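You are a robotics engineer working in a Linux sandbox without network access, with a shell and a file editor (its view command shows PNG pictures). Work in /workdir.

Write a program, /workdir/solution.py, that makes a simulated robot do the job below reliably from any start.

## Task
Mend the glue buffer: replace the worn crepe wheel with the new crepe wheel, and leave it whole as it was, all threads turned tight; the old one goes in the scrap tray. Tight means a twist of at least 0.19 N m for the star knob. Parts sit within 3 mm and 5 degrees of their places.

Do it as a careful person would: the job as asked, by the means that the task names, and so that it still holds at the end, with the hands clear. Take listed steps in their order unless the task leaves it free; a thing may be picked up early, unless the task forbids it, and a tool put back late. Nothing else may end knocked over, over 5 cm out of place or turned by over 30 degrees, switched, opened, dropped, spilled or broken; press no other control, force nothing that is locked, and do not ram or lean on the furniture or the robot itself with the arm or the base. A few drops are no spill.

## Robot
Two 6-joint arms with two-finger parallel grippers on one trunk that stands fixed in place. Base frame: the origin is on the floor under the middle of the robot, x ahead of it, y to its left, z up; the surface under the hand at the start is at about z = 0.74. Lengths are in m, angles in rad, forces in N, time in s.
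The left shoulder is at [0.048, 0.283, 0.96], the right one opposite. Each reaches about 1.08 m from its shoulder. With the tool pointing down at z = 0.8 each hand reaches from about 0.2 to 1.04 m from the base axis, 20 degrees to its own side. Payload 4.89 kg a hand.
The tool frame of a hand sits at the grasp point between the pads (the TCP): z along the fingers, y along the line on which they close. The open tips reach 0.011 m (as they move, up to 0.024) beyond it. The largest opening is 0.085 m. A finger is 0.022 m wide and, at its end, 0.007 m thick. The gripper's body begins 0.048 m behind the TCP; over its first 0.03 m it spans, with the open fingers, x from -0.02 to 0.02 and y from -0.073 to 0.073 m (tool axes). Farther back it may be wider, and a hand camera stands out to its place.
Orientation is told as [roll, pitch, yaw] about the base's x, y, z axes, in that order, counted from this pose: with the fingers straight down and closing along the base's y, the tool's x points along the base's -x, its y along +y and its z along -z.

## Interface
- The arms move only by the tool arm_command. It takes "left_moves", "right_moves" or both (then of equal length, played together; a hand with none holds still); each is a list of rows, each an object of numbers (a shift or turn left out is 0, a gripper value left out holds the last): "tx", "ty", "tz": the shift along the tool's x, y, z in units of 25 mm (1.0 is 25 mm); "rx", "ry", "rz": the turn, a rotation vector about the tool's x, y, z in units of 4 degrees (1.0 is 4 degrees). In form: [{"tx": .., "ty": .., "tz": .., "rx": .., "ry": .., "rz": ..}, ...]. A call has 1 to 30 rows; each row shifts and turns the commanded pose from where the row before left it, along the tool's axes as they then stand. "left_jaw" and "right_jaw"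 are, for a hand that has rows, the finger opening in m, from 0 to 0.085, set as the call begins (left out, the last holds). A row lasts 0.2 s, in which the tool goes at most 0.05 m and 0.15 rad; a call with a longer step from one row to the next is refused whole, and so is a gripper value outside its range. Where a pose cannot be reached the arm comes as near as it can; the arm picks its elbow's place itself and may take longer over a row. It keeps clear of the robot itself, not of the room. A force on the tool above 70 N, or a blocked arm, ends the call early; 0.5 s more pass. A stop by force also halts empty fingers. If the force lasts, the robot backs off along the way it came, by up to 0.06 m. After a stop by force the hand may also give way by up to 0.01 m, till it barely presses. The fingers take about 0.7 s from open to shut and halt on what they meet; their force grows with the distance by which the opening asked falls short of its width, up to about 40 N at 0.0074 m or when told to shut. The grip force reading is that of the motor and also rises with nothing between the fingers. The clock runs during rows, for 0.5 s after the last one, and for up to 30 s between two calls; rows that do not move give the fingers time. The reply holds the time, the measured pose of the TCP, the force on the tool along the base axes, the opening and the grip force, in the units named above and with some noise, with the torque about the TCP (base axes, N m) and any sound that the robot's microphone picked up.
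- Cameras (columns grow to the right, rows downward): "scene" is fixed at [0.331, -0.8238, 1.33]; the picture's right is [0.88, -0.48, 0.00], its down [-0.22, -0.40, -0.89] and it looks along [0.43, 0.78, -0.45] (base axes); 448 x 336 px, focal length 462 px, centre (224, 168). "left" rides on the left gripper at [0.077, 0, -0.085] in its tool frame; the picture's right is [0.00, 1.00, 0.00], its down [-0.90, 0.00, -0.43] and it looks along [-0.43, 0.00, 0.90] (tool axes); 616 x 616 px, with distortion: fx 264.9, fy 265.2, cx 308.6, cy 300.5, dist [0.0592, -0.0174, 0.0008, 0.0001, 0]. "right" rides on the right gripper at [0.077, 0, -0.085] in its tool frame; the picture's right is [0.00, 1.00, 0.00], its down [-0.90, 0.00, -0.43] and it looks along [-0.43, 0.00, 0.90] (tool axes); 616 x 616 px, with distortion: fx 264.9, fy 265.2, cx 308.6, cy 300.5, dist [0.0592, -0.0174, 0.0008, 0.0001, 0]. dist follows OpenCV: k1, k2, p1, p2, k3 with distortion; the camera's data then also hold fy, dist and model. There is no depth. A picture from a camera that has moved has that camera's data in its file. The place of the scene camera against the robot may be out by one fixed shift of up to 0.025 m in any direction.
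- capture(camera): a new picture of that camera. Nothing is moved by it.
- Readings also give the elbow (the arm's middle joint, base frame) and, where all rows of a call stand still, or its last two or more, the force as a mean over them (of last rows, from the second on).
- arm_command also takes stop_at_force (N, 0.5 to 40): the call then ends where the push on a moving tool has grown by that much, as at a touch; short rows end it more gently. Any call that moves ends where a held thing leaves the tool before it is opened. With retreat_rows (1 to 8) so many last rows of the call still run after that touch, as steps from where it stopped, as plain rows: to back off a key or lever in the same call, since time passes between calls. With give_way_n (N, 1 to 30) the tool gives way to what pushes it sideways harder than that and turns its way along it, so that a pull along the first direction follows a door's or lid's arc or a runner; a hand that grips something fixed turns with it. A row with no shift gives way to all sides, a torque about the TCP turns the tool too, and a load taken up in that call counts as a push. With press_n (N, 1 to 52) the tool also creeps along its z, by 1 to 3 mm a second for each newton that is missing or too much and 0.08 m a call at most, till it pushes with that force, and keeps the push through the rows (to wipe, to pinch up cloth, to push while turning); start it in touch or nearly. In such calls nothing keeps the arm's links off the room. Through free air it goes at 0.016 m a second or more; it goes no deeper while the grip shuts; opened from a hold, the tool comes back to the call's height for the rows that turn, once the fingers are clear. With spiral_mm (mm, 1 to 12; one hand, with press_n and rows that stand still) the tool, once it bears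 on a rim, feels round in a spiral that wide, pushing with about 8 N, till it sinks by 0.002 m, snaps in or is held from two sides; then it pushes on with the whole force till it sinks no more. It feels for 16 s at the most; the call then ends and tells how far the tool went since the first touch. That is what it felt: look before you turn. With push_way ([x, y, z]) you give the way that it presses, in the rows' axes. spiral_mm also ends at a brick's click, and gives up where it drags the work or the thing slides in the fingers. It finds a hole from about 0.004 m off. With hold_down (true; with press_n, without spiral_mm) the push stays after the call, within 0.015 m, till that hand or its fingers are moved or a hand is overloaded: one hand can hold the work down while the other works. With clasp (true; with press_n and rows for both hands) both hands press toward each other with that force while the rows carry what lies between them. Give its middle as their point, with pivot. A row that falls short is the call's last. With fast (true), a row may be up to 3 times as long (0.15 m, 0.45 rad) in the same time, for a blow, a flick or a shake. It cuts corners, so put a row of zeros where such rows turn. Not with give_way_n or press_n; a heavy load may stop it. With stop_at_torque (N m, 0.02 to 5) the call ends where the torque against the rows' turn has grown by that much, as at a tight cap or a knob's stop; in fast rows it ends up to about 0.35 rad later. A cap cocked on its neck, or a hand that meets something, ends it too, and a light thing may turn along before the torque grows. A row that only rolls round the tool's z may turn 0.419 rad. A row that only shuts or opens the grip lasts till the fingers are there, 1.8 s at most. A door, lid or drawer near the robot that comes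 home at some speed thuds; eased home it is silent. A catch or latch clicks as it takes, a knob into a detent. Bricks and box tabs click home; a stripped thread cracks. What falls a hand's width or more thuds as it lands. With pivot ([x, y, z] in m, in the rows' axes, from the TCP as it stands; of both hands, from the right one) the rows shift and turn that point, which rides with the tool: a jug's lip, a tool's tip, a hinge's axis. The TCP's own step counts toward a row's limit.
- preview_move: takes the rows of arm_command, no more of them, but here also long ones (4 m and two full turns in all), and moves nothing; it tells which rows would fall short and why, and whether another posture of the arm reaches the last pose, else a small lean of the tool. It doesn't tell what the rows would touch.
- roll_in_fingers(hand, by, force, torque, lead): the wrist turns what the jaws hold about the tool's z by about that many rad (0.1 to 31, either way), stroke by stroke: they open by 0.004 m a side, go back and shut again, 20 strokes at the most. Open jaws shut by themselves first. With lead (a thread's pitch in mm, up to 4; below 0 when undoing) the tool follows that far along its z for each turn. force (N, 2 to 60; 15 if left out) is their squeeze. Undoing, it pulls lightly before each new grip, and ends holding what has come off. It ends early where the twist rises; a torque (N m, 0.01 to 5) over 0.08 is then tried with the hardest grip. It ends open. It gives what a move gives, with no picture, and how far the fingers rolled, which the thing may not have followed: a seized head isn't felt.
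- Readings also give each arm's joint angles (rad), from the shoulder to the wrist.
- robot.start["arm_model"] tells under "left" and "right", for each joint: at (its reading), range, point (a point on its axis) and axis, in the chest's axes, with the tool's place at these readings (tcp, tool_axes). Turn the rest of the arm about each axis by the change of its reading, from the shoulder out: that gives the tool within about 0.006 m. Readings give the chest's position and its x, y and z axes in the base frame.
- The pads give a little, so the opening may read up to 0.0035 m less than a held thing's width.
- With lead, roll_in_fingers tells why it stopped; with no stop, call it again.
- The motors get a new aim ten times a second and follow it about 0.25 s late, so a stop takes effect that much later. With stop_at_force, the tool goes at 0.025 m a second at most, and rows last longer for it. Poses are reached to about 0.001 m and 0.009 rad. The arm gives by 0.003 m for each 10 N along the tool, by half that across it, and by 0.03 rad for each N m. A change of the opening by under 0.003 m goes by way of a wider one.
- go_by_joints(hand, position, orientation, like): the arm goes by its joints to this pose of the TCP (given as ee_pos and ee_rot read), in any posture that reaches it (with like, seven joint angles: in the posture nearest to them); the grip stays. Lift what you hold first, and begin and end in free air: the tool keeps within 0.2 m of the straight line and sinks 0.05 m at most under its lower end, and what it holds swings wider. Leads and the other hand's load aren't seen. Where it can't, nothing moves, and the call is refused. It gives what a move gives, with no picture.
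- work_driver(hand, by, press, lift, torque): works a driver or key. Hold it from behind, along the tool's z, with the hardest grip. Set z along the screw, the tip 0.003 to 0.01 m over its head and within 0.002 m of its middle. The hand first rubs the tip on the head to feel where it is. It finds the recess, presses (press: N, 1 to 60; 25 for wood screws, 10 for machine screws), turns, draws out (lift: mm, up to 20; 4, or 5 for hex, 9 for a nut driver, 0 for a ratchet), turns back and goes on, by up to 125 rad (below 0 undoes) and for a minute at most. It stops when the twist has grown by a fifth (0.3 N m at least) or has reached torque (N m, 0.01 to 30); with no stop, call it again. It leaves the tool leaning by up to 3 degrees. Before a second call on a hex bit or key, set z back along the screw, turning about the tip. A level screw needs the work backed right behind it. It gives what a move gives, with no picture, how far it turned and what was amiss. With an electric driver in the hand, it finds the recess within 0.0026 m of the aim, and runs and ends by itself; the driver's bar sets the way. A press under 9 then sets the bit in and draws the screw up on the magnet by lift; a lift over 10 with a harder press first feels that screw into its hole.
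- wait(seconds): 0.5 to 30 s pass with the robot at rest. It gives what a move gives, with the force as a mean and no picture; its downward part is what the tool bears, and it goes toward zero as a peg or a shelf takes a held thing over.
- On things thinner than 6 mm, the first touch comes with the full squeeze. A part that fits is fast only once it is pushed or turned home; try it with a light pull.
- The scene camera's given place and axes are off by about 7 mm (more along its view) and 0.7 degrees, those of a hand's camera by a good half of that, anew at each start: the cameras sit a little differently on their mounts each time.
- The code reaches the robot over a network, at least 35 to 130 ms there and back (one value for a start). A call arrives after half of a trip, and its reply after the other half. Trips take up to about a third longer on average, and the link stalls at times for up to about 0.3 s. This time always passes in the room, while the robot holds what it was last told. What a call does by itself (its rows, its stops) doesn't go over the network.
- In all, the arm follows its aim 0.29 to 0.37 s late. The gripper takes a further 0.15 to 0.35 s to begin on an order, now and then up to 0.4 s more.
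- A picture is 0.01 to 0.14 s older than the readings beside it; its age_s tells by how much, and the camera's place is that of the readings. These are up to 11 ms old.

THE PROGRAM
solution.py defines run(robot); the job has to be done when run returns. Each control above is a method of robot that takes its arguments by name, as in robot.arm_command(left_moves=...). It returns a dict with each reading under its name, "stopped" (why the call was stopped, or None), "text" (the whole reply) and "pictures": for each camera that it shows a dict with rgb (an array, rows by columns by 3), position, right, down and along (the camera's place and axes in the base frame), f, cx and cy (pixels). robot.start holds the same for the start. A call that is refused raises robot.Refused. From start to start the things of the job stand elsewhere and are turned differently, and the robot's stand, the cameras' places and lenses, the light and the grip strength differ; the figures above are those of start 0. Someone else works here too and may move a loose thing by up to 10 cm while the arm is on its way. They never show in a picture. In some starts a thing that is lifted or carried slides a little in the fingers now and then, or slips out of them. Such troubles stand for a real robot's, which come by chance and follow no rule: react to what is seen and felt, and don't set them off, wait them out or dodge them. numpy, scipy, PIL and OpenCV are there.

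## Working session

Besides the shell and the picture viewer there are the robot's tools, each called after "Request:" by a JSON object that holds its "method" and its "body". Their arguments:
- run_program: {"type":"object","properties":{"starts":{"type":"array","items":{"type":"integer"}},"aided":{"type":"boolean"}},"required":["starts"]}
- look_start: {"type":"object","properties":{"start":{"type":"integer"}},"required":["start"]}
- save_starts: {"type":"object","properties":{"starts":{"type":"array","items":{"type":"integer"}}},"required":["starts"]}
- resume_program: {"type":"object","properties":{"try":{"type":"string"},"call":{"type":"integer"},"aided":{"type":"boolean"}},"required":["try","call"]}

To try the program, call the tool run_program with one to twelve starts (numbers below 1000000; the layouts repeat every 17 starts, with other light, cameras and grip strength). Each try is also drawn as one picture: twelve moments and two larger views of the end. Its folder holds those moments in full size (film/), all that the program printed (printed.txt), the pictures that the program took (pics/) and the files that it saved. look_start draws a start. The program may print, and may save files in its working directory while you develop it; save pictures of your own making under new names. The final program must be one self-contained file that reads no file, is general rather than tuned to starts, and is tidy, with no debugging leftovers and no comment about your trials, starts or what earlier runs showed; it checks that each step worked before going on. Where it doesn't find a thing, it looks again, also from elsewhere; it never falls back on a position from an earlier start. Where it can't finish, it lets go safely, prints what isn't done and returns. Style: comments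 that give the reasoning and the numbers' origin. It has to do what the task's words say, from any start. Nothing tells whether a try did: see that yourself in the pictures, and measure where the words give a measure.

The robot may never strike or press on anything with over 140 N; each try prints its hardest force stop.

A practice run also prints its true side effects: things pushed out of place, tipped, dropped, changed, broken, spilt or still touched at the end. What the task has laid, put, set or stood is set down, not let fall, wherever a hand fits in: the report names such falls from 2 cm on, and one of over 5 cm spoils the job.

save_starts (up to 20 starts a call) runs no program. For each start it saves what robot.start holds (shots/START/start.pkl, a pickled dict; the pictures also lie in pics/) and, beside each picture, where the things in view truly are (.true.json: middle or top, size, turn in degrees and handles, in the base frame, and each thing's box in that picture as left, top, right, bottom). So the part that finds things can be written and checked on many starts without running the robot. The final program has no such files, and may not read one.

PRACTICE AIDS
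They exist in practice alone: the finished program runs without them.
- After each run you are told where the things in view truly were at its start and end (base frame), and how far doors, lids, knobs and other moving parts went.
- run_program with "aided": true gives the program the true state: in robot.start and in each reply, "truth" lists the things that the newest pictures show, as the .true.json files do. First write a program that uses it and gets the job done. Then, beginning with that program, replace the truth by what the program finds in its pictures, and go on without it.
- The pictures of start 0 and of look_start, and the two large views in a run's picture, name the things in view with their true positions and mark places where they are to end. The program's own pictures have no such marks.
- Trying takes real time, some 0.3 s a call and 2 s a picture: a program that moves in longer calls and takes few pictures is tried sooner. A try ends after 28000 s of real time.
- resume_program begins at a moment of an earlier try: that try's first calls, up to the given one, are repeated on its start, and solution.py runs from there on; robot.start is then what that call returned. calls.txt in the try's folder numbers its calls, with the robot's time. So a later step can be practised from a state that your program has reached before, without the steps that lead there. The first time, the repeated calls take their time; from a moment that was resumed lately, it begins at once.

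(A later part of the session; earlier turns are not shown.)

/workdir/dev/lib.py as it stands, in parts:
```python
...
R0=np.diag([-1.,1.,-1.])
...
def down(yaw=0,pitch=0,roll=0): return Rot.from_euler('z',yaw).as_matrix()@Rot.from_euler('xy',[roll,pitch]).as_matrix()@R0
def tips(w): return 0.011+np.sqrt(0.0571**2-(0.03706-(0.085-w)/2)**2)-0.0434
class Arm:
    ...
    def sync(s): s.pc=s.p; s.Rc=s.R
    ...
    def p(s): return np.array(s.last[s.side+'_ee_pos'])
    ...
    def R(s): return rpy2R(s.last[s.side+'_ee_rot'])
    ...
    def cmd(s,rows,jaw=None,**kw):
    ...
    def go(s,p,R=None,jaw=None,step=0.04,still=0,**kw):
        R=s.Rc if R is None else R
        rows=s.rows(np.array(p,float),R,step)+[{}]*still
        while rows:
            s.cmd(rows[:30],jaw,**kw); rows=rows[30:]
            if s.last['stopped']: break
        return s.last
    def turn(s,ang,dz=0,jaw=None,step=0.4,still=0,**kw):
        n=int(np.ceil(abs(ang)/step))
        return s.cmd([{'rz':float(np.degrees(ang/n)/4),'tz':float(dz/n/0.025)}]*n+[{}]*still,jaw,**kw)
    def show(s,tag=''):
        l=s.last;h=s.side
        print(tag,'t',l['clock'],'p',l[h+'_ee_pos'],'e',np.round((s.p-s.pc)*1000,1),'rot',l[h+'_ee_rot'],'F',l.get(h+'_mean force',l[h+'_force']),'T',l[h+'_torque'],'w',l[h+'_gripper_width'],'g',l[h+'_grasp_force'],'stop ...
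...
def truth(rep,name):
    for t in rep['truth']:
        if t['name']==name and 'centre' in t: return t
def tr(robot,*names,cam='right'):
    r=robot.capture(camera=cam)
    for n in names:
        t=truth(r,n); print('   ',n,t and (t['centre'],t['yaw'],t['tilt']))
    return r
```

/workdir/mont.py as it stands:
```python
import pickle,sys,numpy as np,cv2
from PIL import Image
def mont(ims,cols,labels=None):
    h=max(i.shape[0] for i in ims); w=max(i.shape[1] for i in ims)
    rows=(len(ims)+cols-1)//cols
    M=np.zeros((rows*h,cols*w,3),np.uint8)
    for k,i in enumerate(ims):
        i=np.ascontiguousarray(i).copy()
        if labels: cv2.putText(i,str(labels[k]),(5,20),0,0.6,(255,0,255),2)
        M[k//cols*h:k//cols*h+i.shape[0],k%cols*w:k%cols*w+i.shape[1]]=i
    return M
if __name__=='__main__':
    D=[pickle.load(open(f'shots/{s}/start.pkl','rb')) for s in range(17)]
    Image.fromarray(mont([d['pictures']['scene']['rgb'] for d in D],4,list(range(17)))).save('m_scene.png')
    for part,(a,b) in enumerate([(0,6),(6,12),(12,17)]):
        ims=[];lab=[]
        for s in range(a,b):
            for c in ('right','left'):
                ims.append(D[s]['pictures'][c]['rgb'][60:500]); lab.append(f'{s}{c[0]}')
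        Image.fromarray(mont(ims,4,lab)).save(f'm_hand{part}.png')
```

```bash
cd /workdir; d=$(ls -d runs/* | tail -1); grep -v '^left\|^chest' $d/printed.txt | cut -c1-260
```

```text
 t 2.4 p [0.7009, -0.0499, 0.9767] e [0.9 0.1 0.7] rot [-0.002, 0.002, 0.0] F [0.7, 1.7, 0.1] T [-0.01, 0.0, 0.02] w 0.0851 g 0.2 stop None 
 t 7.3 p [0.6999, -0.0498, 0.9768] e [-0.1  0.2  0.8] rot [-0.004, 0.0, -2.62] F [-0.5, 0.0, -0.5] T [0.02, -0.02, 0.01] w 0.0851 g 0.0 stop None 
 t 9.2 p [0.7007, -0.0502, 0.9218] e [ 0.7 -0.2 -0.2] rot [-0.004, 0.0, -2.62] F [0.4, 0.1, -0.1] T [0.0, 0.02, -0.01] w 0.0526 g 0.1 stop None 
grip t 10.7 p [0.7005, -0.0498, 0.922] e [ 0.5  0.2 -0. ] rot [-0.005, 0.0, -2.62] F [-0.12, 0.26, 0.19] T [0.0, 0.03, -0.04] w 0.037 g 39.7 stop None 
turned t 14.2 p [0.7006, -0.0505, 0.923] e [ 0.6 -0.5 -0. ] rot [-0.003, 0.0, 2.621] F [-2.4, -2.3, -1.9] T [0.06, -0.03, 0.0] w 0.0361 g 39.5 stop None 
grip t 21.3 p [0.7002, -0.0499, 0.9236] e [0.2 0.1 0.6] rot [0.002, -0.002, -2.618] F [1.77, -0.59, 0.13] T [0.01, 0.01, 0.0] w 0.0377 g 39.4 stop None 
turned t 24.9 p [0.7002, -0.0501, 0.9244] e [ 0.2 -0.1  0.3] rot [0.002, -0.002, 2.62] F [0.3, 0.5, -2.8] T [0.01, -0.01, -0.01] w 0.0377 g 39.3 stop None 
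grip t 32.2 p [0.7, -0.05, 0.925] e [0.  0.  0.9] rot [-0.002, -0.004, -2.616] F [-0.22, -0.07, 0.31] T [-0.01, -0.02, 0.03] w 0.0365 g 39.8 stop None 
turned t 35.7 p [0.7, -0.05, 0.926] e [0.  0.  0.9] rot [0.0, 0.0, 2.622] F [3.7, -1.3, -1.6] T [0.02, -0.05, -0.04] w 0.0365 g 39.5 stop None 
grip t 42.8 p [0.6998, -0.0502, 0.926] e [-0.2 -0.2  0.9] rot [-0.002, 0.0, -2.62] F [-0.09, -0.14, 0.09] T [0.01, 0.01, -0.04] w 0.0368 g 40.1 stop None 
turned t 46.4 p [0.6999, -0.05, 0.9272] e [-0.1  0.   1. ] rot [-0.004, -0.002, 2.613] F [-1.4, 0.0, 0.1] T [0.21, -0.06, -0.06] w 0.0368 g 40.1 stop None 
grip t 53.4 p [0.7, -0.0501, 0.928] e [ 0.  -0.1  1.8] rot [0.003, -0.004, -2.616] F [-0.15, -0.42, 0.38] T [-0.35, -0.26, 0.0] w 0.0381 g 39.8 stop None 
turned t 57.0 p [0.7, -0.0501, 0.9288] e [ 0.  -0.1  1.6] rot [0.004, -0.002, 2.616] F [0.3, -0.4, 0.5] T [0.02, 0.0, -0.05] w 0.0381 g 39.5 stop None 
grip t 64.1 p [0.7001, -0.05, 0.9291] e [0.1 0.  1.9] rot [0.0, -0.002, -2.616] F [-0.11, 0.12, 0.11] T [-0.02, 0.06, -0.03] w 0.0368 g 39.7 stop None 
turned t 67.6 p [0.7, -0.0503, 0.9303] e [ 0.  -0.3  2. ] rot [-0.004, 0.0, 2.62] F [0.5, -0.3, -0.4] T [0.01, -0.07, -0.04] w 0.0368 g 39.2 stop None 
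  pull t 69.0 p [0.7, -0.0503, 0.9303] e [ 0.  -0.3 -1. ] rot [-0.004, 0.0, 2.62] F [0.35, 0.53, -7.3] T [0.05, -0.04, 0.0] w 0.0368 g 39.3 stop None 
grip t 77.7 p [0.701, -0.0495, 0.9305] e [1.  0.5 2.2] rot [-0.001, 0.002, -2.62] F [2.07, -1.27, -0.09] T [0.12, 0.07, 0.0] w 0.0363 g 39.8 stop None 
turned t 81.3 p [0.701, -0.0508, 0.9314] e [ 1.  -0.8  2.1] rot [-0.004, 0.002, 2.62] F [1.5, -3.0, 0.8] T [0.01, -0.03, -0.04] w 0.0363 g 39.5 stop None 
  pull t 82.6 p [0.7009, -0.0509, 0.9314] e [ 0.9 -0.9 -0.9] rot [-0.005, 0.002, 2.623] F [3.06, -0.81, -5.09] T [0.07, -0.03, -0.06] w 0.0363 g 40.0 stop None 
grip t 90.4 p [0.6999, -0.0502, 0.9319] e [-0.1 -0.2  2.6] rot [0.0, 0.002, -2.618] F [0.09, -0.53, 0.07] T [0.0, -0.01, -0.03] w 0.0379 g 39.9 stop None 
turned t 94.0 p [0.7, -0.05, 0.9334] e [0.  0.  3.1] rot [-0.004, -0.002, 2.62] F [0.1, 0.4, 0.0] T [0.01, 0.01, 0.01] w 0.0379 g 39.9 stop None 
  pull t 95.3 p [0.6998, -0.0501, 0.9366] e [-0.2 -0.1  3.3] rot [-0.004, -0.002, 2.62] F [-0.07, 0.2, -0.38] T [-0.01, 0.0, 0.01] w 0.0379 g 39.5 stop None 
    star knob ([0.7, -0.05, 0.916], 152.0, 0)
 t 97.1 p [0.6998, -0.0504, 0.9763] e [-0.2 -0.4  3. ] rot [-0.004, -0.002, 2.62] F [-0.2, 0.6, -0.3] T [-0.01, 0.0, 0.0] w 0.0379 g 39.8 stop None 
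 t 99.2 p [0.6999, -0.05, 0.9761] e [-0.1  0.   2.8] rot [0.0, 0.002, 0.003] F [0.4, -0.2, 0.0] T [0.02, -0.01, -0.01] w 0.0377 g 39.8 stop None 
    star knob ([0.7, -0.05, 0.956], 8.0, 0)
 t 101.0 p [0.5492, -0.1514, 0.9718] e [-0.8 -1.4  1.8] rot [0.002, 0.002, 0.002] F [-0.1, -1.2, 0.1] T [0.01, -0.01, 0.0] w 0.0377 g 39.9 stop None 
 t 102.8 p [0.5479, -0.1487, 0.7868] e [-2.1  1.3  1.8] rot [0.0, 0.002, 0.002] F [0.7, -0.2, -0.8] T [0.04, -0.02, -0.04] w 0.0377 g 39.9 stop None 
touch t 105.5 p [0.5504, -0.15, 0.7726] e [0. 0. 0.] rot [0.0, 0.002, 0.002] F [-0.7, 0.1, 1.7] T [0.02, -0.01, 0.02] w 0.0377 g 40.2 stop stopped in row 11 (right hand): the force on the tool changed by as much as was asked; the commanded pose now lies on the
clock: 105.5
right_ee_pos: [0.5504, -0.15, 0.7726]
right_ee_rot: [0.0, 0.002, 0.002]
right_force: [-0.7, 0.1, 1.7]
right_torque: [0.02, -0.01, 0.02]
right_gripper_width: 0.0377
right_grasp_force: 40.2
right_joint angles: [0.262, 0.517, 0.0, 1.986, 2.501, 1.571, 0.258]
right_elbow: [0.2617, -0.3591, 1.3269]
right joints allow a turn about the tool's z of: [2.793, -3.316]
stopped in row 11 (right hand): the force on the tool changed by as much as was asked; the commanded pose now lies on the row's line, as far along as the tool got
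 t 106.8 p [0.5504, -0.15, 0.7726] e [0. 0. 0.] rot [0.0, 0.002, 0.002] F [0.04, -0.16, 0.01] T [0.01, -0.01, 0.0] w 0.0377 g 39.8 stop None 
 t 108.2 p [0.5504, -0.15, 0.7726] e [0. 0. 0.] rot [0.0, 0.002, 0.002] F [0.05, -0.12, 0.11] T [0.0, 0.0, 0.01] w 0.0604 g 0.1 stop None 
 t 109.3 p [0.5498, -0.1498, 0.8003] e [-0.2  0.2  0.3] rot [0.0, 0.002, 0.002] F [0.1, -0.1, -0.6] T [0.0, -0.04, 0.02] w 0.0604 g 0.0 stop None 
    star knob ([0.55, -0.15, 0.752], 8.0, 0)
 t 110.9 p [0.5499, -0.1491, 0.9509] e [-0.1  0.9  0.9] rot [0.0, 0.002, 0.002] F [-0.4, 0.7, 0.6] T [0.01, 0.01, 0.03] w 0.0702 g 0.1 stop None 
 t 113.0 p [0.7487, -0.0492, 0.9437] e [-1.3  0.8 -1.3] rot [0.0, 0.003, 0.002] F [0.2, 0.5, 0.3] T [-0.01, 0.0, 0.0] w 0.0702 g 0.0 stop None 
    steel flange ([0.7, -0.05, 0.886], -90.0, 0)
 t 114.4 p [0.6981, -0.0499, 0.9462] e [-1.9  0.1  1.2] rot [0.0, 0.002, 0.002] F [0.1, 0.3, -0.8] T [-0.01, 0.01, 0.01] w 0.0702 g 0.0 stop None 
    steel flange ([0.7, -0.05, 0.886], -90.0, 0)
 t 115.8 p [0.6989, -0.0511, 0.9044] e [-1.1 -1.1  0.8] rot [0.0, 0.002, 0.002] F [0.2, 0.7, 1.0] T [-0.03, 0.03, 0.0] w 0.0702 g 0.0 stop None 
    steel flange ([0.7, -0.05, 0.886], -90.0, 0)
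grip t 118.1 p [0.6988, -0.0508, 0.9046] e [-1.2 -0.8  1. ] rot [0.002, 0.002, 0.003] F [0.13, 0.2, 0.16] T [0.01, -0.01, 0.03] w 0.0479 g 39.4 stop None 
    steel flange ([0.7, -0.051, 0.886], -90.0, 0)
 t 121.3 p [0.6994, -0.0504, 0.944] e [-0.6 -0.4  0.4] rot [0.002, 0.002, 0.003] F [-0.3, 0.05, -1.53] T [0.01, 0.01, 0.02] w 0.0479 g 39.3 stop None 
    steel flange ([0.7, -0.05, 0.925], -90.0, 0)
 t 122.9 p [0.5478, -0.0511, 0.9499] e [-2.2 -1.1 -0.1] rot [0.002, 0.002, 0.002] F [-0.9, -0.1, -1.4] T [-0.01, -0.02, 0.0] w 0.0479 g 39.5 stop None 
 t 124.6 p [0.5478, -0.0486, 0.7753] e [-2.2  1.4  0.3] rot [0.002, 0.002, 0.003] F [0.4, 0.5, -2.0] T [0.02, 0.04, 0.0] w 0.0479 g 39.0 stop None 
touch t 126.9 p [0.5494, -0.0495, 0.7646] e [0. 0. 0.] rot [0.002, 0.002, 0.003] F [0.0, 0.0, -1.0] T [0.0, 0.0, 0.01] w 0.0479 g 39.6 stop stopped in row 8 (right hand): the force on the tool changed by as much as was asked; the commanded pose now lies on the
 t 128.2 p [0.5494, -0.0495, 0.7647] e [0.  0.  0.1] rot [0.002, 0.002, 0.003] F [0.04, 0.11, -0.01] T [0.0, -0.01, 0.05] w 0.0705 g 0.1 stop None 
 t 129.4 p [0.5494, -0.0507, 0.7994] e [-0.6 -0.7 -0.6] rot [-0.004, -0.007, -0.005] F [-0.8, -0.5, 0.2] T [-0.01, -0.02, -0.01] w 0.0705 g 0.1 stop None 
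    steel flange ([0.55, -0.049, 0.746], -90.0, 0)
 t 131.0 p [0.5474, -0.0494, 0.948] e [-2.6  0.6 -2. ] rot [-0.002, -0.007, -0.005] F [-0.4, -0.7, 0.5] T [0.02, 0.0, -0.02] w 0.0602 g 0.1 stop None 
 t 133.1 p [0.7491, -0.0512, 0.9445] e [-0.9 -1.2 -0.5] rot [-0.004, -0.005, -0.005] F [-0.7, 0.4, -0.3] T [0.0, -0.02, -0.04] w 0.0602 g 0.2 stop None 
    worn crepe wheel ([0.7, -0.05, 0.86], -90.0, 0)
 t 134.5 p [0.6985, -0.0508, 0.9434] e [-1.5 -0.8 -1.6] rot [-0.003, -0.007, -0.007] F [0.1, -0.4, 0.4] T [0.02, 0.0, 0.03] w 0.0602 g 0.1 stop None 
 t 135.8 p [0.7008, -0.0513, 0.8894] e [ 0.8 -1.3 -1.7] rot [-0.003, -0.005, -0.005] F [0.5, -0.1, -0.2] T [0.0, 0.01, 0.0] w 0.0602 g 0.3 stop None 
    worn crepe wheel ([0.7, -0.05, 0.86], -90.0, 0)
grip t 137.9 p [0.7007, -0.0508, 0.89] e [ 0.7 -0.8 -1.1] rot [0.0, -0.007, -0.005] F [1.24, 2.02, 0.08] T [0.0, -0.04, -0.03] w 0.038 g 39.6 stop None 
    worn crepe wheel ([0.7, -0.051, 0.86], -90.0, 0)
 t 140.3 p [0.7, -0.0499, 0.9106] e [ 0.   0.1 -0.5] rot [-0.002, -0.01, -0.005] F [3.62, -0.08, -3.65] T [0.0, -0.13, -0.02] w 0.038 g 40.2 stop None 
 t 142.7 p [0.6999, -0.0507, 0.9308] e [-0.1 -0.7 -0.3] rot [0.0, -0.007, -0.005] F [-0.03, -0.22, -1.57] T [0.02, -0.02, -0.02] w 0.038 g 39.9 stop None 
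 t 145.0 p [0.7, -0.051, 0.9513] e [ 0.  -1.   0.2] rot [0.0, -0.007, -0.005] F [0.09, -0.27, -1.52] T [-0.02, 0.0, 0.02] w 0.038 g 40.3 stop None 
 t 147.4 p [0.6997, -0.0512, 0.9708] e [-0.3 -1.2 -0.3] rot [0.0, -0.007, -0.005] F [-0.3, -0.08, -1.22] T [0.0, 0.0, -0.01] w 0.038 g 39.7 stop None 
    worn crepe wheel ([0.699, -0.051, 0.941], -90.0, 0)
 t 149.4 p [0.5208, 0.0796, 0.9705] e [ 0.8 -0.4  0.5] rot [0.0, -0.007, -0.005] F [-0.1, 0.8, -2.0] T [-0.01, -0.02, 0.0] w 0.038 g 40.1 stop None 
 t 151.2 p [0.5193, 0.0798, 0.8042] e [-0.7 -0.2 -0.8] rot [0.0, -0.007, -0.005] F [0.4, -0.6, -2.5] T [0.0, 0.01, 0.04] w 0.038 g 39.9 stop None 
touch t 153.7 p [0.52, 0.0806, 0.7898] e [0. 0. 0.] rot [0.0, -0.007, -0.005] F [0.5, 0.1, 0.5] T [0.02, 0.07, 0.02] w 0.038 g 39.5 stop stopped in row 10 (right hand): the force on the tool changed by as much as was asked; the commanded pose now lies on the r
 t 155.0 p [0.52, 0.0806, 0.7898] e [0. 0. 0.] rot [0.0, -0.007, -0.005] F [0.05, -0.18, 0.06] T [0.02, 0.0, -0.02] w 0.0602 g 0.1 stop None 
 t 156.3 p [0.5198, 0.0787, 0.8287] e [-0.2 -1.3 -1.3] rot [-0.003, 0.007, 0.004] F [0.5, 0.1, -0.6] T [0.01, -0.02, 0.0] w 0.0602 g 0.0 stop None 
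    worn crepe wheel ([0.519, 0.081, 0.76], -90.0, 0)
 t 157.7 p [0.5205, 0.0783, 0.9476] e [ 0.5 -1.7 -2.4] rot [-0.004, 0.005, 0.003] F [-1.1, -0.3, -1.1] T [-0.01, -0.02, -0.02] w 0.085 g 0.2 stop None 
 t 160.1 p [0.7594, -0.0504, 0.9356] e [-0.6 -0.4  0.6] rot [-0.003, 0.007, 0.003] F [0.4, -1.2, 0.1] T [-0.01, -0.01, 0.02] w 0.085 g 0.1 stop None 
 t 161.5 p [0.6996, -0.0504, 0.9338] e [-0.4 -0.4 -1.2] rot [-0.004, 0.005, 0.004] F [0.5, 0.3, -0.2] T [-0.04, 0.02, -0.04] w 0.085 g 0.1 stop None 
 t 162.9 p [0.7006, -0.0498, 0.8895] e [ 0.6  0.2 -0.5] rot [-0.003, 0.007, 0.004] F [0.3, -0.4, -0.7] T [0.01, 0.02, 0.0] w 0.085 g 0.0 stop None 
 t 164.9 p [0.6599, -0.0504, 0.8794] e [-0.1 -0.4 -0.6] rot [0.002, -0.599, 0.003] F [-0.1, -1.0, -0.2] T [0.01, -0.02, -0.04] w 0.085 g 0.1 stop None 
 t 166.9 p [0.6607, -0.0496, 0.9508] e [0.7 0.4 0.8] rot [-0.004, 0.003, 0.005] F [0.0, -0.1, -0.8] T [-0.01, -0.02, 0.01] w 0.085 g 0.1 stop None 
```

```bash
cd /workdir; python3 - <<'E'
from mont import *
import glob
fs=sorted(glob.glob('runs/006_start0/pics/*right.png'))[1:]
print(len(fs),[f[-13:-10] for f in fs])
ims=[np.array(Image.open(f).convert('RGB').crop((183,130,433,430)).resize((400,480),Image.LANCZOS)) for f in fs]
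ims=[(255*(i/255.)**0.75).astype(np.uint8) for i in ims]
Image.fromarray(mont(ims[2:],4,[f[-13:-10] for f in fs[2:]])).save('a.png')
E
```

```text
18 ['054', '058', '066', '070', '072', '074', '076', '079', '086', '089', '093', '095', '101', '108', '111', '113', '116', '118']
```

View /workdir/a.png

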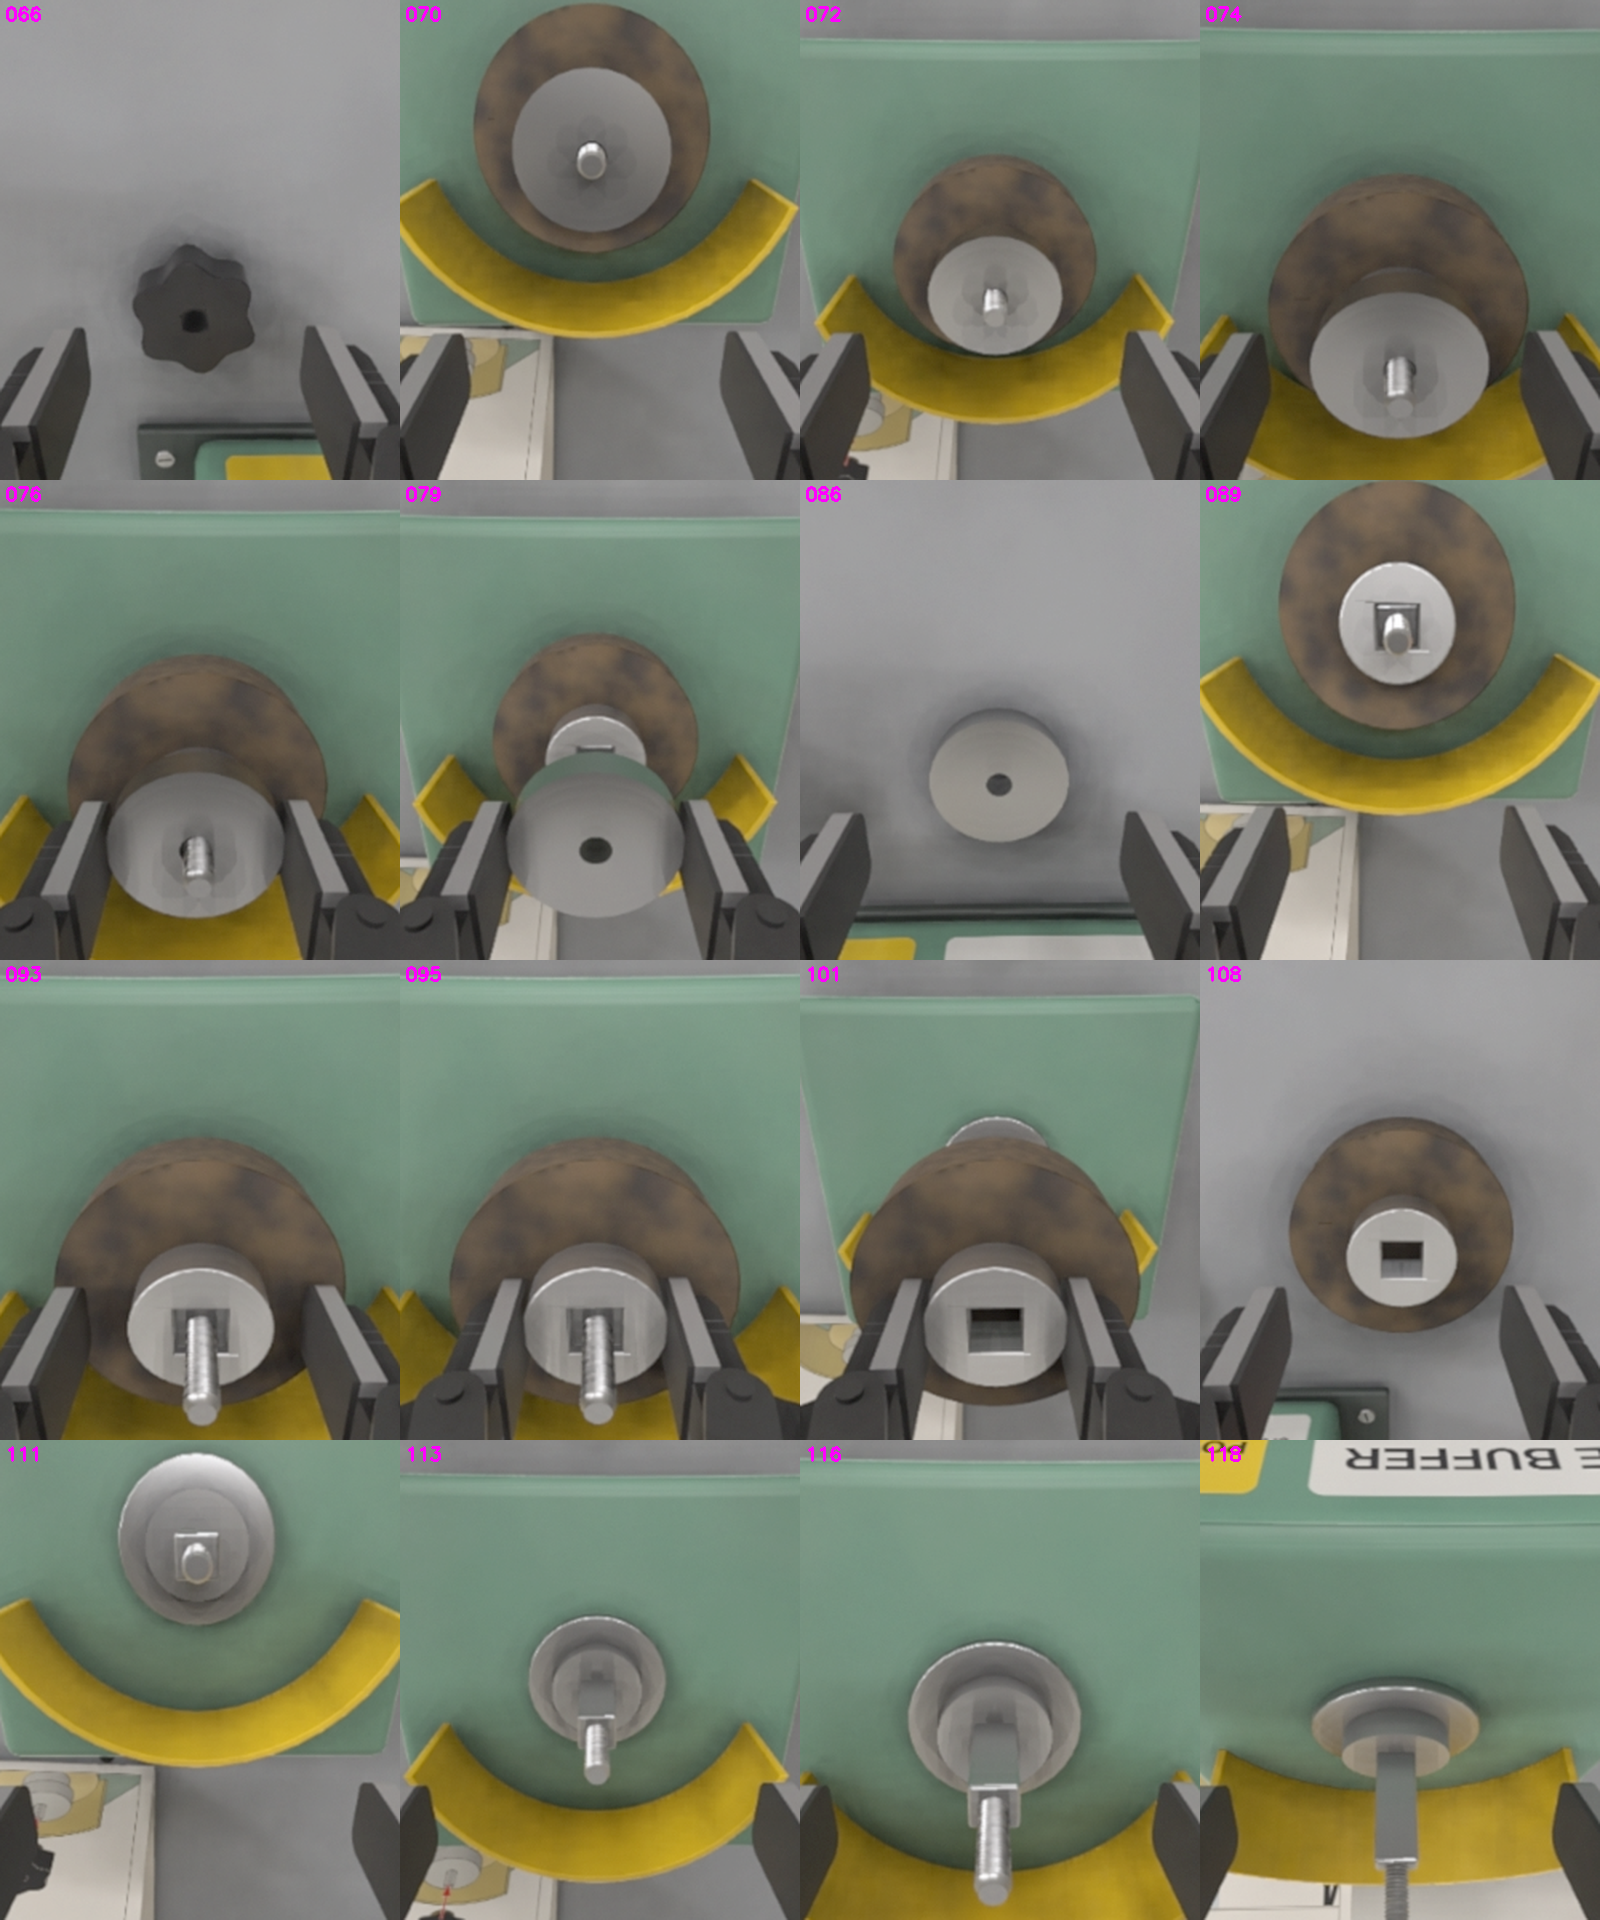

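```bash
cd /workdir; cat > dev/vis.py <<'E'
import numpy as np, cv2, json
from PIL import Image
def load(path):
    d=json.load(open(path.replace('.png','.json'))); d['rgb']=np.array(Image.open(path).convert('RGB')); return d
class View:
    def __init__(s,pic,mount=None):
        s.rgb=pic['rgb']; s.R0=np.array([pic['right'],pic['down'],pic['along']],float); s.C0=np.array(pic['position'],float)
        s.f=np.array([pic['f'],pic.get('fy',pic['f'])]); s.c=np.array([pic['cx'],pic['cy']]); s.d=np.array(pic.get('dist',[0]*5),float)
        s.set(np.zeros(6) if mount is None else mount)
    def set(s,m):
        s.R=cv2.Rodrigues(np.array(m[3:6],float))[0]@s.R0; s.C=s.C0+s.R0.T@np.array(m[:3])
    def project(s,P):
        q=(np.asarray(P)-s.C)@s.R.T; z=np.maximum(q[...,2],1e-3); x=q[...,0]/z; y=q[...,1]/z
        k1,k2,p1,p2,k3=s.d; r2=x*x+y*y; g=1+r2*(k1+r2*(k2+r2*k3))
        return np.stack([x*g+2*p1*x*y+p2*(r2+2*x*x), y*g+p1*(r2+2*y*y)+2*p2*x*y],-1)*s.f+s.c
    def rays(s,uv):
        K=np.array([[s.f[0],0,s.c[0]],[0,s.f[1],s.c[1]],[0,0,1]])
        n=cv2.undistortPoints(np.array(uv,float).reshape(-1,1,2),K,s.d).reshape(-1,2)
        return np.c_[n,np.ones(len(n))]@s.R
    def on_plane(s,uv,z):
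        d=s.rays(uv); return s.C+d*((z-s.C[2])/d[:,2])[:,None]
    def ortho(s,c,half,res):
        g=np.arange(-half,half+res/2,res); X,Y=np.meshgrid(g,g,indexing='ij')
        uv=s.project(np.stack([c[0]+X,c[1]+Y,np.full_like(X,c[2])],-1)).astype(np.float32)
        return cv2.remap(s.rgb,uv[...,0],uv[...,1],cv2.INTER_CUBIC)
E
python3 - <<'E'
import sys; sys.path.insert(0,'dev')
from vis import *; from mont import mont
ims=[]
for f,c in [('002_start0/pics/012',(0.7,-0.05,0.866)),('002_start0/pics/012',(0.7,-0.05,0.916)),('006_start0/pics/070',(0.7,-0.05,0.892)),('006_start0/pics/089',(0.7,-0.05,0.88)),('002_start0/pics/022',(0.657,-0.291,0.78)),('006_start0/pics/111',(0.7,-0.05,0.877))]:
    v=View(load(f'runs/{f}_right.png')); o=v.ortho(c,0.05,0.0002)
    o=(255*(o/255.)**0.7).astype(np.uint8)
    for k in range(0,501,50): o[k,:6]=255; o[:6,k]=255
    ims.append(o)
Image.fromarray(mont(ims,3)).save('a.png')
E
```

```text
(no output)
```

View /workdir/a.png

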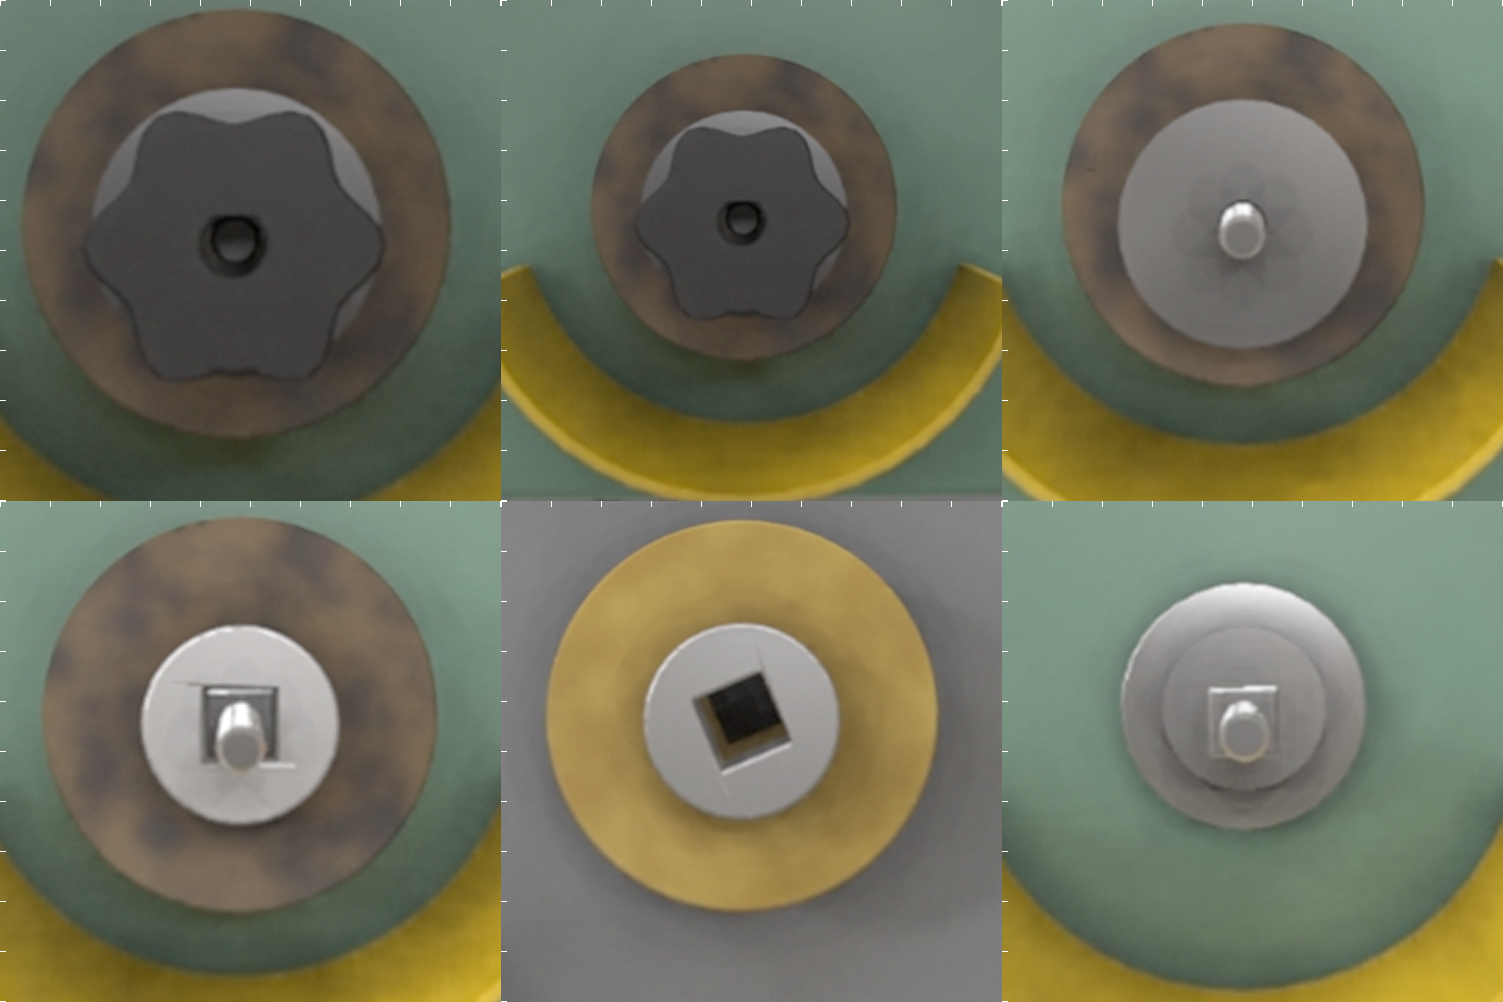

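```bash
cd /workdir; cat > dev/explore6.py <<'E'
def settle(A,p,R=None,tol=0.0005,n=6):
    for i in range(n):
        e=np.array(p)-A.p
        if np.linalg.norm(e[:2])<tol and abs(e[2])<0.001: break
        A.sync(); A.go(p,R,still=1)
    A.show(f'settled {i}')
def run(robot):
    A=Arm(robot,'right')
    S=np.array([0.7,-0.05])
    y=np.radians(23)
    A.go([0.657,-0.291,0.95],down(y),jaw=0.06)
    A.go([0.657,-0.291,0.82]); settle(A,[0.657,-0.291,0.768+tips(0.038)],down(y))
    A.cmd([{}],jaw=0.0);A.show('grip')
    A.go(A.pc+[0,0,0.18]);A.go([*S,0.97],down(0),still=1);A.show()
    t=truth(tr(robot,'new crepe wheel'),'new crepe wheel')
    A.go([*S,0.94]);settle(A,[*S,0.935],down(0))
    A.go([*S,0.885],step=0.003,stop_at_force=5);A.show('down');tr(robot,'new crepe wheel')
    if A.p[2]>0.895:
        A.cmd([{}]*5,press_n=10,spiral_mm=3);A.show('spiral');tr(robot,'new crepe wheel')
    A.cmd([{}],jaw=0.07);A.show('open');tr(robot,'new crepe wheel')
    A.go([*S,0.95]);A.go([0.55,-0.049,0.95]);A.go([0.55,-0.049,0.79]);settle(A,[0.55,-0.049,0.742+tips(0.048)],down(0))
    A.cmd([{}],jaw=0.0);A.show('grip')
    A.go(A.pc+[0,0,0.18]);A.go([*S,0.94],down(0),still=1);A.show();tr(robot,'steel flange')
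    settle(A,[*S,0.927],down(0))
    A.go([*S,0.90],step=0.002,stop_at_force=5);A.show('down');tr(robot,'steel flange')
    if A.p[2]>0.908:
        A.cmd([{}]*5,press_n=10,spiral_mm=3);A.show('spiral');tr(robot,'steel flange')
    A.cmd([{}],jaw=0.07);A.show('open');tr(robot,'steel flange')
    A.go([*S,0.95]);A.go([0.55,-0.15,0.95],jaw=0.06);A.go([0.55,-0.15,0.79]);settle(A,[0.55,-0.15,0.747+tips(0.038)],down(0))
    A.cmd([{}],jaw=0.0);A.show('grip')
    A.go(A.pc+[0,0,0.18]);A.go([*S,0.945],down(0),still=1);A.show();tr(robot,'star knob')
    A.turn(-np.radians(150));A.show()
    settle(A,[*S,0.935],down(np.radians(150)))
    A.go([*S,0.92],step=0.001,stop_at_force=4);A.show('down');tr(robot,'star knob')
    for i in range(3):
        A.turn(5*np.pi/3,0.00125*5/6+(0.001 if i==0 else 0),still=2);A.show('turned');tr(robot,'star knob')
        z0=A.p[2]
        A.cmd([{'tz':-0.12},{},{}]); A.show('  pull')
        A.cmd([{'tz':0.12},{},{}]);A.show('  back')
        A.cmd([{}],jaw=0.052)
        A.turn(-5*np.pi/3,0)
        A.cmd([{}],jaw=0.0);A.show('grip')
E
cat dev/lib.py dev/explore6.py > solution.py
```

```text
(no output)
```

Request:
{"method": "resume_program", "body": {"try": "006_start0", "call": 95, "aided": true}}

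```text
start 0: the program ran to its end; ended at 287 s after 77 calls; force stops 0; side effects: buffer knob is still touched; picture: runs/007_start0/film.png
truly, at the start (base frame, m): new crepe wheel middle [0.657, -0.291, 0.76], turned -157.0 degrees; steel flange middle [0.7, -0.05, 0.886], turned -90.0 degrees; star knob middle [0.7, -0.05, 0.904], turned -90.0 degrees; worn crepe wheel middle [0.7, -0.05, 0.86], turned -90.0 degrees; scrap tray top [0.73, 0.222, 0.744], turned -53.0 degrees; scrap tray middle [0.73, 0.222, 0.757], turned -53.0 degrees
truly, at the end (base frame, m): new crepe wheel middle [0.7, -0.05, 0.86], turned 177.0 degrees; steel flange middle [0.701, -0.05, 0.886], turned -85.0 degrees; star knob middle [0.7, -0.05, 0.909], turned -19.0 degrees; worn crepe wheel middle [0.52, 0.08, 0.76], turned -90.0 degrees; scrap tray top [0.73, 0.222, 0.744], turned -53.0 degrees; scrap tray middle [0.73, 0.222, 0.757], turned -53.0 degrees; leaflet middle [0.944, -0.297, 0.873], turned -93.0 degrees; felt wheel middle [0.73, -0.42, 0.76], turned -80.0 degrees
0. 0. 0.] rot [0.002, 0.0, 2.615] F [-0.5, -0.3, 0.7] T [-0.11, -0.02, 0.0] w 0.0371 g 39.0 stop stopped in row 8 (right hand): the force on the tool changed by as much as was asked; the commanded pose now lies on the row's line, as far along as the tool got {'stopped in row 8 (right hand)': "the force on the tool changed by as much as was asked; the commanded pose now lies on the row's line, as far along as the tool got"}
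    star knob ([0.7, -0.05, 0.912], 162.0, 0)
turned t 250.7 p [0.7006, -0.0499, 0.9285] e [-0.1  0.5  1. ] rot [0.001, 0.005, -2.625] F [1.61, 2.51, -0.3] T [0.0, -0.02, 0.07] w 0.0371 g 39.3 stop None 
    star knob ([0.7, -0.05, 0.911], -138.0, 0)
  pull t 252.1 p [0.7006, -0.0499, 0.9285] e [-0.1  0.5 -2. ] rot [0.005, 0.003, -2.621] F [0.44, 1.35, -4.8] T [-0.11, -0.09, -0.05] w 0.0371 g 39.0 stop None 
  back t 253.4 p [0.7006, -0.0499, 0.9285] e [-0.1  0.5  1. ] rot [0.005, 0.005, -2.621] F [0.76, 2.68, -2.58] T [-0.12, -0.09, -0.01] w 0.0371 g 38.7 stop None 
grip t 260.5 p [0.7003, -0.0507, 0.9282] e [-0.4 -0.3  0.7] rot [-0.007, -0.003, 2.618] F [0.52, 0.87, 0.21] T [0.0, -0.02, 0.0] w 0.0363 g 39.6 stop None 
turned t 264.5 p [0.7004, -0.05, 0.9274] e [-0.3  0.4  1. ] rot [0.0, 0.004, -2.622] F [0.49, -0.13, 0.15] T [-0.05, -0.04, 0.01] w 0.0363 g 39.2 stop None 
    star knob ([0.7, -0.05, 0.91], -79.0, 0)
  pull t 265.9 p [0.7004, -0.05, 0.9274] e [-0.3  0.4 -2. ] rot [0.0, 0.004, -2.62] F [2.87, 2.47, -4.05] T [-0.1, -0.03, 0.04] w 0.0363 g 39.6 stop None 
  back t 267.2 p [0.7003, -0.05, 0.9274] e [-0.4  0.4  1. ] rot [0.002, 0.004, -2.62] F [2.44, 2.77, 0.03] T [-0.09, -0.04, 0.03] w 0.0363 g 39.5 stop None 
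grip t 274.3 p [0.7002, -0.0502, 0.9262] e [-0.5  0.2 -0.2] rot [-0.002, -0.001, 2.618] F [0.24, 0.25, 0.61] T [-0.36, 0.22, -0.03] w 0.0382 g 38.6 stop None 
turned t 278.3 p [0.7002, -0.0501, 0.9253] e [-0.5  0.3 -0.1] rot [0.0, 0.0, -2.621] F [0.13, -0.38, 1.83] T [-0.01, 0.0, 0.04] w 0.0382 g 38.8 stop None 
    star knob ([0.7, -0.05, 0.909], -19.0, 0)
  pull t 279.7 p [0.7003, -0.0501, 0.9254] e [-0.4  0.3 -3. ] rot [0.0, -0.002, -2.621] F [-1.65, 1.65, -5.99] T [0.05, -0.03, 0.03] w 0.0382 g 38.4 stop None 
  back t 281.0 p [0.7002, -0.0501, 0.9253] e [-0.5  0.3 -0.1] rot [0.0, 0.0, -2.621] F [-0.8, 0.47, 0.06] T [-0.03, -0.01, 0.01] w 0.0382 g 38.7 stop None 
grip t 287.2 p [0.7006, -0.0505, 0.9246] e [-0.1 -0.1 -0.8] rot [-0.004, 0.0, 2.618] F [0.17, -0.15, 0.11] T [0.03, 0.0, 0.0] w 0.0371 g 39.7 stop None
```

```bash
cd /workdir; d=$(ls -d runs/* | tail -1); grep -v '^left\|^chest' $d/printed.txt | cut -c1-200
```

```text
settled 2 t 173.4 p [0.6572, -0.2908, 0.7912] e [0.2 0.2 0.1] rot [0.002, -0.007, 0.407] F [-0.9, -0.4, -1.3] T [-0.01, 0.0, -0.01] w 0.0602 g 0.1 stop None 
grip t 175.7 p [0.657, -0.2908, 0.7912] e [0.  0.2 0.1] rot [0.005, -0.002, 0.407] F [-0.29, 0.0, 0.13] T [-0.03, -0.05, 0.02] w 0.0377 g 39.2 stop None 
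 t 179.8 p [0.6992, -0.0501, 0.9722] e [-0.8 -0.1  2.2] rot [0.009, -0.002, 0.002] F [0.3, 0.1, -1.1] T [-0.01, -0.04, -0.01] w 0.0377 g 39.1 stop None 
    new crepe wheel ([0.699, -0.05, 0.941], -180.0, 0)
settled 5 t 187.6 p [0.7003, -0.0504, 0.9341] e [ 0.3 -0.4 -0.9] rot [0.007, -0.002, 0.003] F [0.4, 1.0, -1.2] T [0.01, 0.02, -0.01] w 0.0377 g 39.3 stop None 
down t 190.7 p [0.7003, -0.05, 0.9056] e [0. 0. 0.] rot [0.003, -0.007, 0.003] F [-0.1, -0.6, -1.7] T [-0.02, 0.01, 0.0] w 0.0377 g 38.9 stop stopped in row 13 (right hand): the force on the tool chan
    new crepe wheel ([0.7, -0.05, 0.873], 177.0, 0)
spiral t 199.0 p [0.7008, -0.0498, 0.893] e [0. 0. 0.] rot [0.002, 0.004, 0.005] F [2.33, -1.68, 4.71] T [0.0, -0.05, 0.03] w 0.0377 g 39.1 stop stopped in row 5 (right hand): it sank and bears again,
    new crepe wheel ([0.7, -0.05, 0.86], 177.0, 0)
open t 200.7 p [0.7008, -0.0498, 0.893] e [0. 0. 0.] rot [0.002, 0.004, 0.005] F [0.1, -0.22, 0.17] T [0.0, 0.0, 0.02] w 0.0702 g 0.0 stop None 
    new crepe wheel ([0.7, -0.05, 0.86], 177.0, 0)
settled 4 t 209.5 p [0.5502, -0.0493, 0.7637] e [ 0.2 -0.3  0.1] rot [-0.002, 0.002, 0.0] F [0.2, 0.6, 0.0] T [0.02, 0.02, 0.01] w 0.0702 g 0.2 stop None 
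grip t 211.7 p [0.5503, -0.0491, 0.7628] e [ 0.3 -0.1 -0.8] rot [-0.002, 0.002, 0.0] F [-0.02, 0.05, 0.2] T [0.01, -0.01, -0.01] w 0.0479 g 39.1 stop None 
 t 215.2 p [0.6996, -0.0504, 0.9413] e [-0.4 -0.4  1.3] rot [-0.002, 0.002, 0.0] F [-1.1, 0.7, -1.8] T [0.03, 0.05, -0.02] w 0.0477 g 38.6 stop None 
    steel flange ([0.699, -0.05, 0.923], -85.0, 0)
settled 5 t 220.9 p [0.6999, -0.0497, 0.9276] e [-0.1  0.3  0.6] rot [-0.002, 0.002, 0.0] F [0.2, 1.0, -2.0] T [-0.02, -0.01, 0.0] w 0.0477 g 38.4 stop None 
down t 224.6 p [0.7011, -0.0498, 0.9044] e [0. 0. 0.] rot [-0.002, 0.002, 0.0] F [0.0, -1.0, -0.6] T [0.02, -0.02, 0.0] w 0.0477 g 39.2 stop stopped in row 14 (right hand): the force on the tool chang
    steel flange ([0.701, -0.05, 0.886], -85.0, 0)
open t 226.0 p [0.7011, -0.0498, 0.9044] e [0. 0. 0.] rot [-0.002, 0.002, 0.0] F [0.2, 0.06, -0.13] T [-0.03, 0.01, -0.01] w 0.0702 g 0.1 stop None 
    steel flange ([0.701, -0.05, 0.886], -85.0, 0)
settled 3 t 234.1 p [0.5497, -0.1502, 0.7696] e [-0.3 -0.2 -0.5] rot [-0.005, 0.002, 0.0] F [0.4, 0.1, -0.2] T [0.0, 0.0, -0.03] w 0.0599 g 0.1 stop None 
grip t 236.3 p [0.5497, -0.1502, 0.7697] e [-0.3 -0.2 -0.4] rot [-0.005, 0.002, 0.0] F [-0.23, 0.02, -0.1] T [0.02, -0.05, -0.02] w 0.0371 g 39.4 stop None 
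 t 240.0 p [0.7007, -0.049, 0.9432] e [ 0.7  1.  -1.8] rot [-0.002, 0.005, 0.0] F [0.3, -0.2, -0.3] T [0.0, -0.04, 0.02] w 0.0371 g 39.6 stop None 
    star knob ([0.701, -0.049, 0.926], 11.0, 1)
 t 242.2 p [0.7, -0.0499, 0.9436] e [-0.   0.1 -1.4] rot [0.0, -0.002, 2.615] F [0.7, 0.4, -0.2] T [0.0, -0.02, 0.03] w 0.0371 g 39.5 stop None 
settled 2 t 244.5 p [0.7002, -0.0499, 0.9349] e [ 0.2  0.1 -0.1] rot [0.0, -0.002, 2.615] F [-0.4, -0.4, -0.2] T [-0.05, 0.0, -0.01] w 0.0371 g 39.4 stop None 
down t 246.7 p [0.7007, -0.0504, 0.9295] e [0. 0. 0.] rot [0.002, 0.0, 2.615] F [-0.5, -0.3, 0.7] T [-0.11, -0.02, 0.0] w 0.0371 g 39.0 stop stopped in row 8 (right hand): the force on the tool change
    star knob ([0.7, -0.05, 0.912], 162.0, 0)
turned t 250.7 p [0.7006, -0.0499, 0.9285] e [-0.1  0.5  1. ] rot [0.001, 0.005, -2.625] F [1.61, 2.51, -0.3] T [0.0, -0.02, 0.07] w 0.0371 g 39.3 stop None 
    star knob ([0.7, -0.05, 0.911], -138.0, 0)
  pull t 252.1 p [0.7006, -0.0499, 0.9285] e [-0.1  0.5 -2. ] rot [0.005, 0.003, -2.621] F [0.44, 1.35, -4.8] T [-0.11, -0.09, -0.05] w 0.0371 g 39.0 stop None 
  back t 253.4 p [0.7006, -0.0499, 0.9285] e [-0.1  0.5  1. ] rot [0.005, 0.005, -2.621] F [0.76, 2.68, -2.58] T [-0.12, -0.09, -0.01] w 0.0371 g 38.7 stop None 
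grip t 260.5 p [0.7003, -0.0507, 0.9282] e [-0.4 -0.3  0.7] rot [-0.007, -0.003, 2.618] F [0.52, 0.87, 0.21] T [0.0, -0.02, 0.0] w 0.0363 g 39.6 stop None 
turned t 264.5 p [0.7004, -0.05, 0.9274] e [-0.3  0.4  1. ] rot [0.0, 0.004, -2.622] F [0.49, -0.13, 0.15] T [-0.05, -0.04, 0.01] w 0.0363 g 39.2 stop None 
    star knob ([0.7, -0.05, 0.91], -79.0, 0)
  pull t 265.9 p [0.7004, -0.05, 0.9274] e [-0.3  0.4 -2. ] rot [0.0, 0.004, -2.62] F [2.87, 2.47, -4.05] T [-0.1, -0.03, 0.04] w 0.0363 g 39.6 stop None 
  back t 267.2 p [0.7003, -0.05, 0.9274] e [-0.4  0.4  1. ] rot [0.002, 0.004, -2.62] F [2.44, 2.77, 0.03] T [-0.09, -0.04, 0.03] w 0.0363 g 39.5 stop None 
grip t 274.3 p [0.7002, -0.0502, 0.9262] e [-0.5  0.2 -0.2] rot [-0.002, -0.001, 2.618] F [0.24, 0.25, 0.61] T [-0.36, 0.22, -0.03] w 0.0382 g 38.6 stop None 
turned t 278.3 p [0.7002, -0.0501, 0.9253] e [-0.5  0.3 -0.1] rot [0.0, 0.0, -2.621] F [0.13, -0.38, 1.83] T [-0.01, 0.0, 0.04] w 0.0382 g 38.8 stop None 
    star knob ([0.7, -0.05, 0.909], -19.0, 0)
  pull t 279.7 p [0.7003, -0.0501, 0.9254] e [-0.4  0.3 -3. ] rot [0.0, -0.002, -2.621] F [-1.65, 1.65, -5.99] T [0.05, -0.03, 0.03] w 0.0382 g 38.4 stop None 
  back t 281.0 p [0.7002, -0.0501, 0.9253] e [-0.5  0.3 -0.1] rot [0.0, 0.0, -2.621] F [-0.8, 0.47, 0.06] T [-0.03, -0.01, 0.01] w 0.0382 g 38.7 stop None 
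grip t 287.2 p [0.7006, -0.0505, 0.9246] e [-0.1 -0.1 -0.8] rot [-0.004, 0.0, 2.618] F [0.17, -0.15, 0.11] T [0.03, 0.0, 0.0] w 0.0371 g 39.7 stop None 
```

```bash
cd /workdir; tail -3 runs/007_start0/calls.txt; cat > dev/explore7.py <<'E'
def run(robot):
    A=Arm(robot,'right')
    for i in range(8):
        A.turn(5*np.pi/3,0.00125*5/6,stop_at_torque=0.12,step=0.25);A.show('turned');tr(robot,'star knob')
        if A.last['stopped']: print(A.last['text']);break
        A.cmd([{}],jaw=0.052)
        A.turn(-5*np.pi/3,0)
        A.cmd([{}],jaw=0.0);A.show('grip')
    A.cmd([{},{}]);A.show('still')
    for j in range(24):
        A.turn(0.03,still=1);A.show('step')
        if j%6==0: tr(robot,'star knob')
    tr(robot,'star knob')
E
cat dev/lib.py dev/explore7.py > solution.py
```

```text
170 282.3 s arm_command
171 285.9 s arm_command
172 287.2 s arm_command
```

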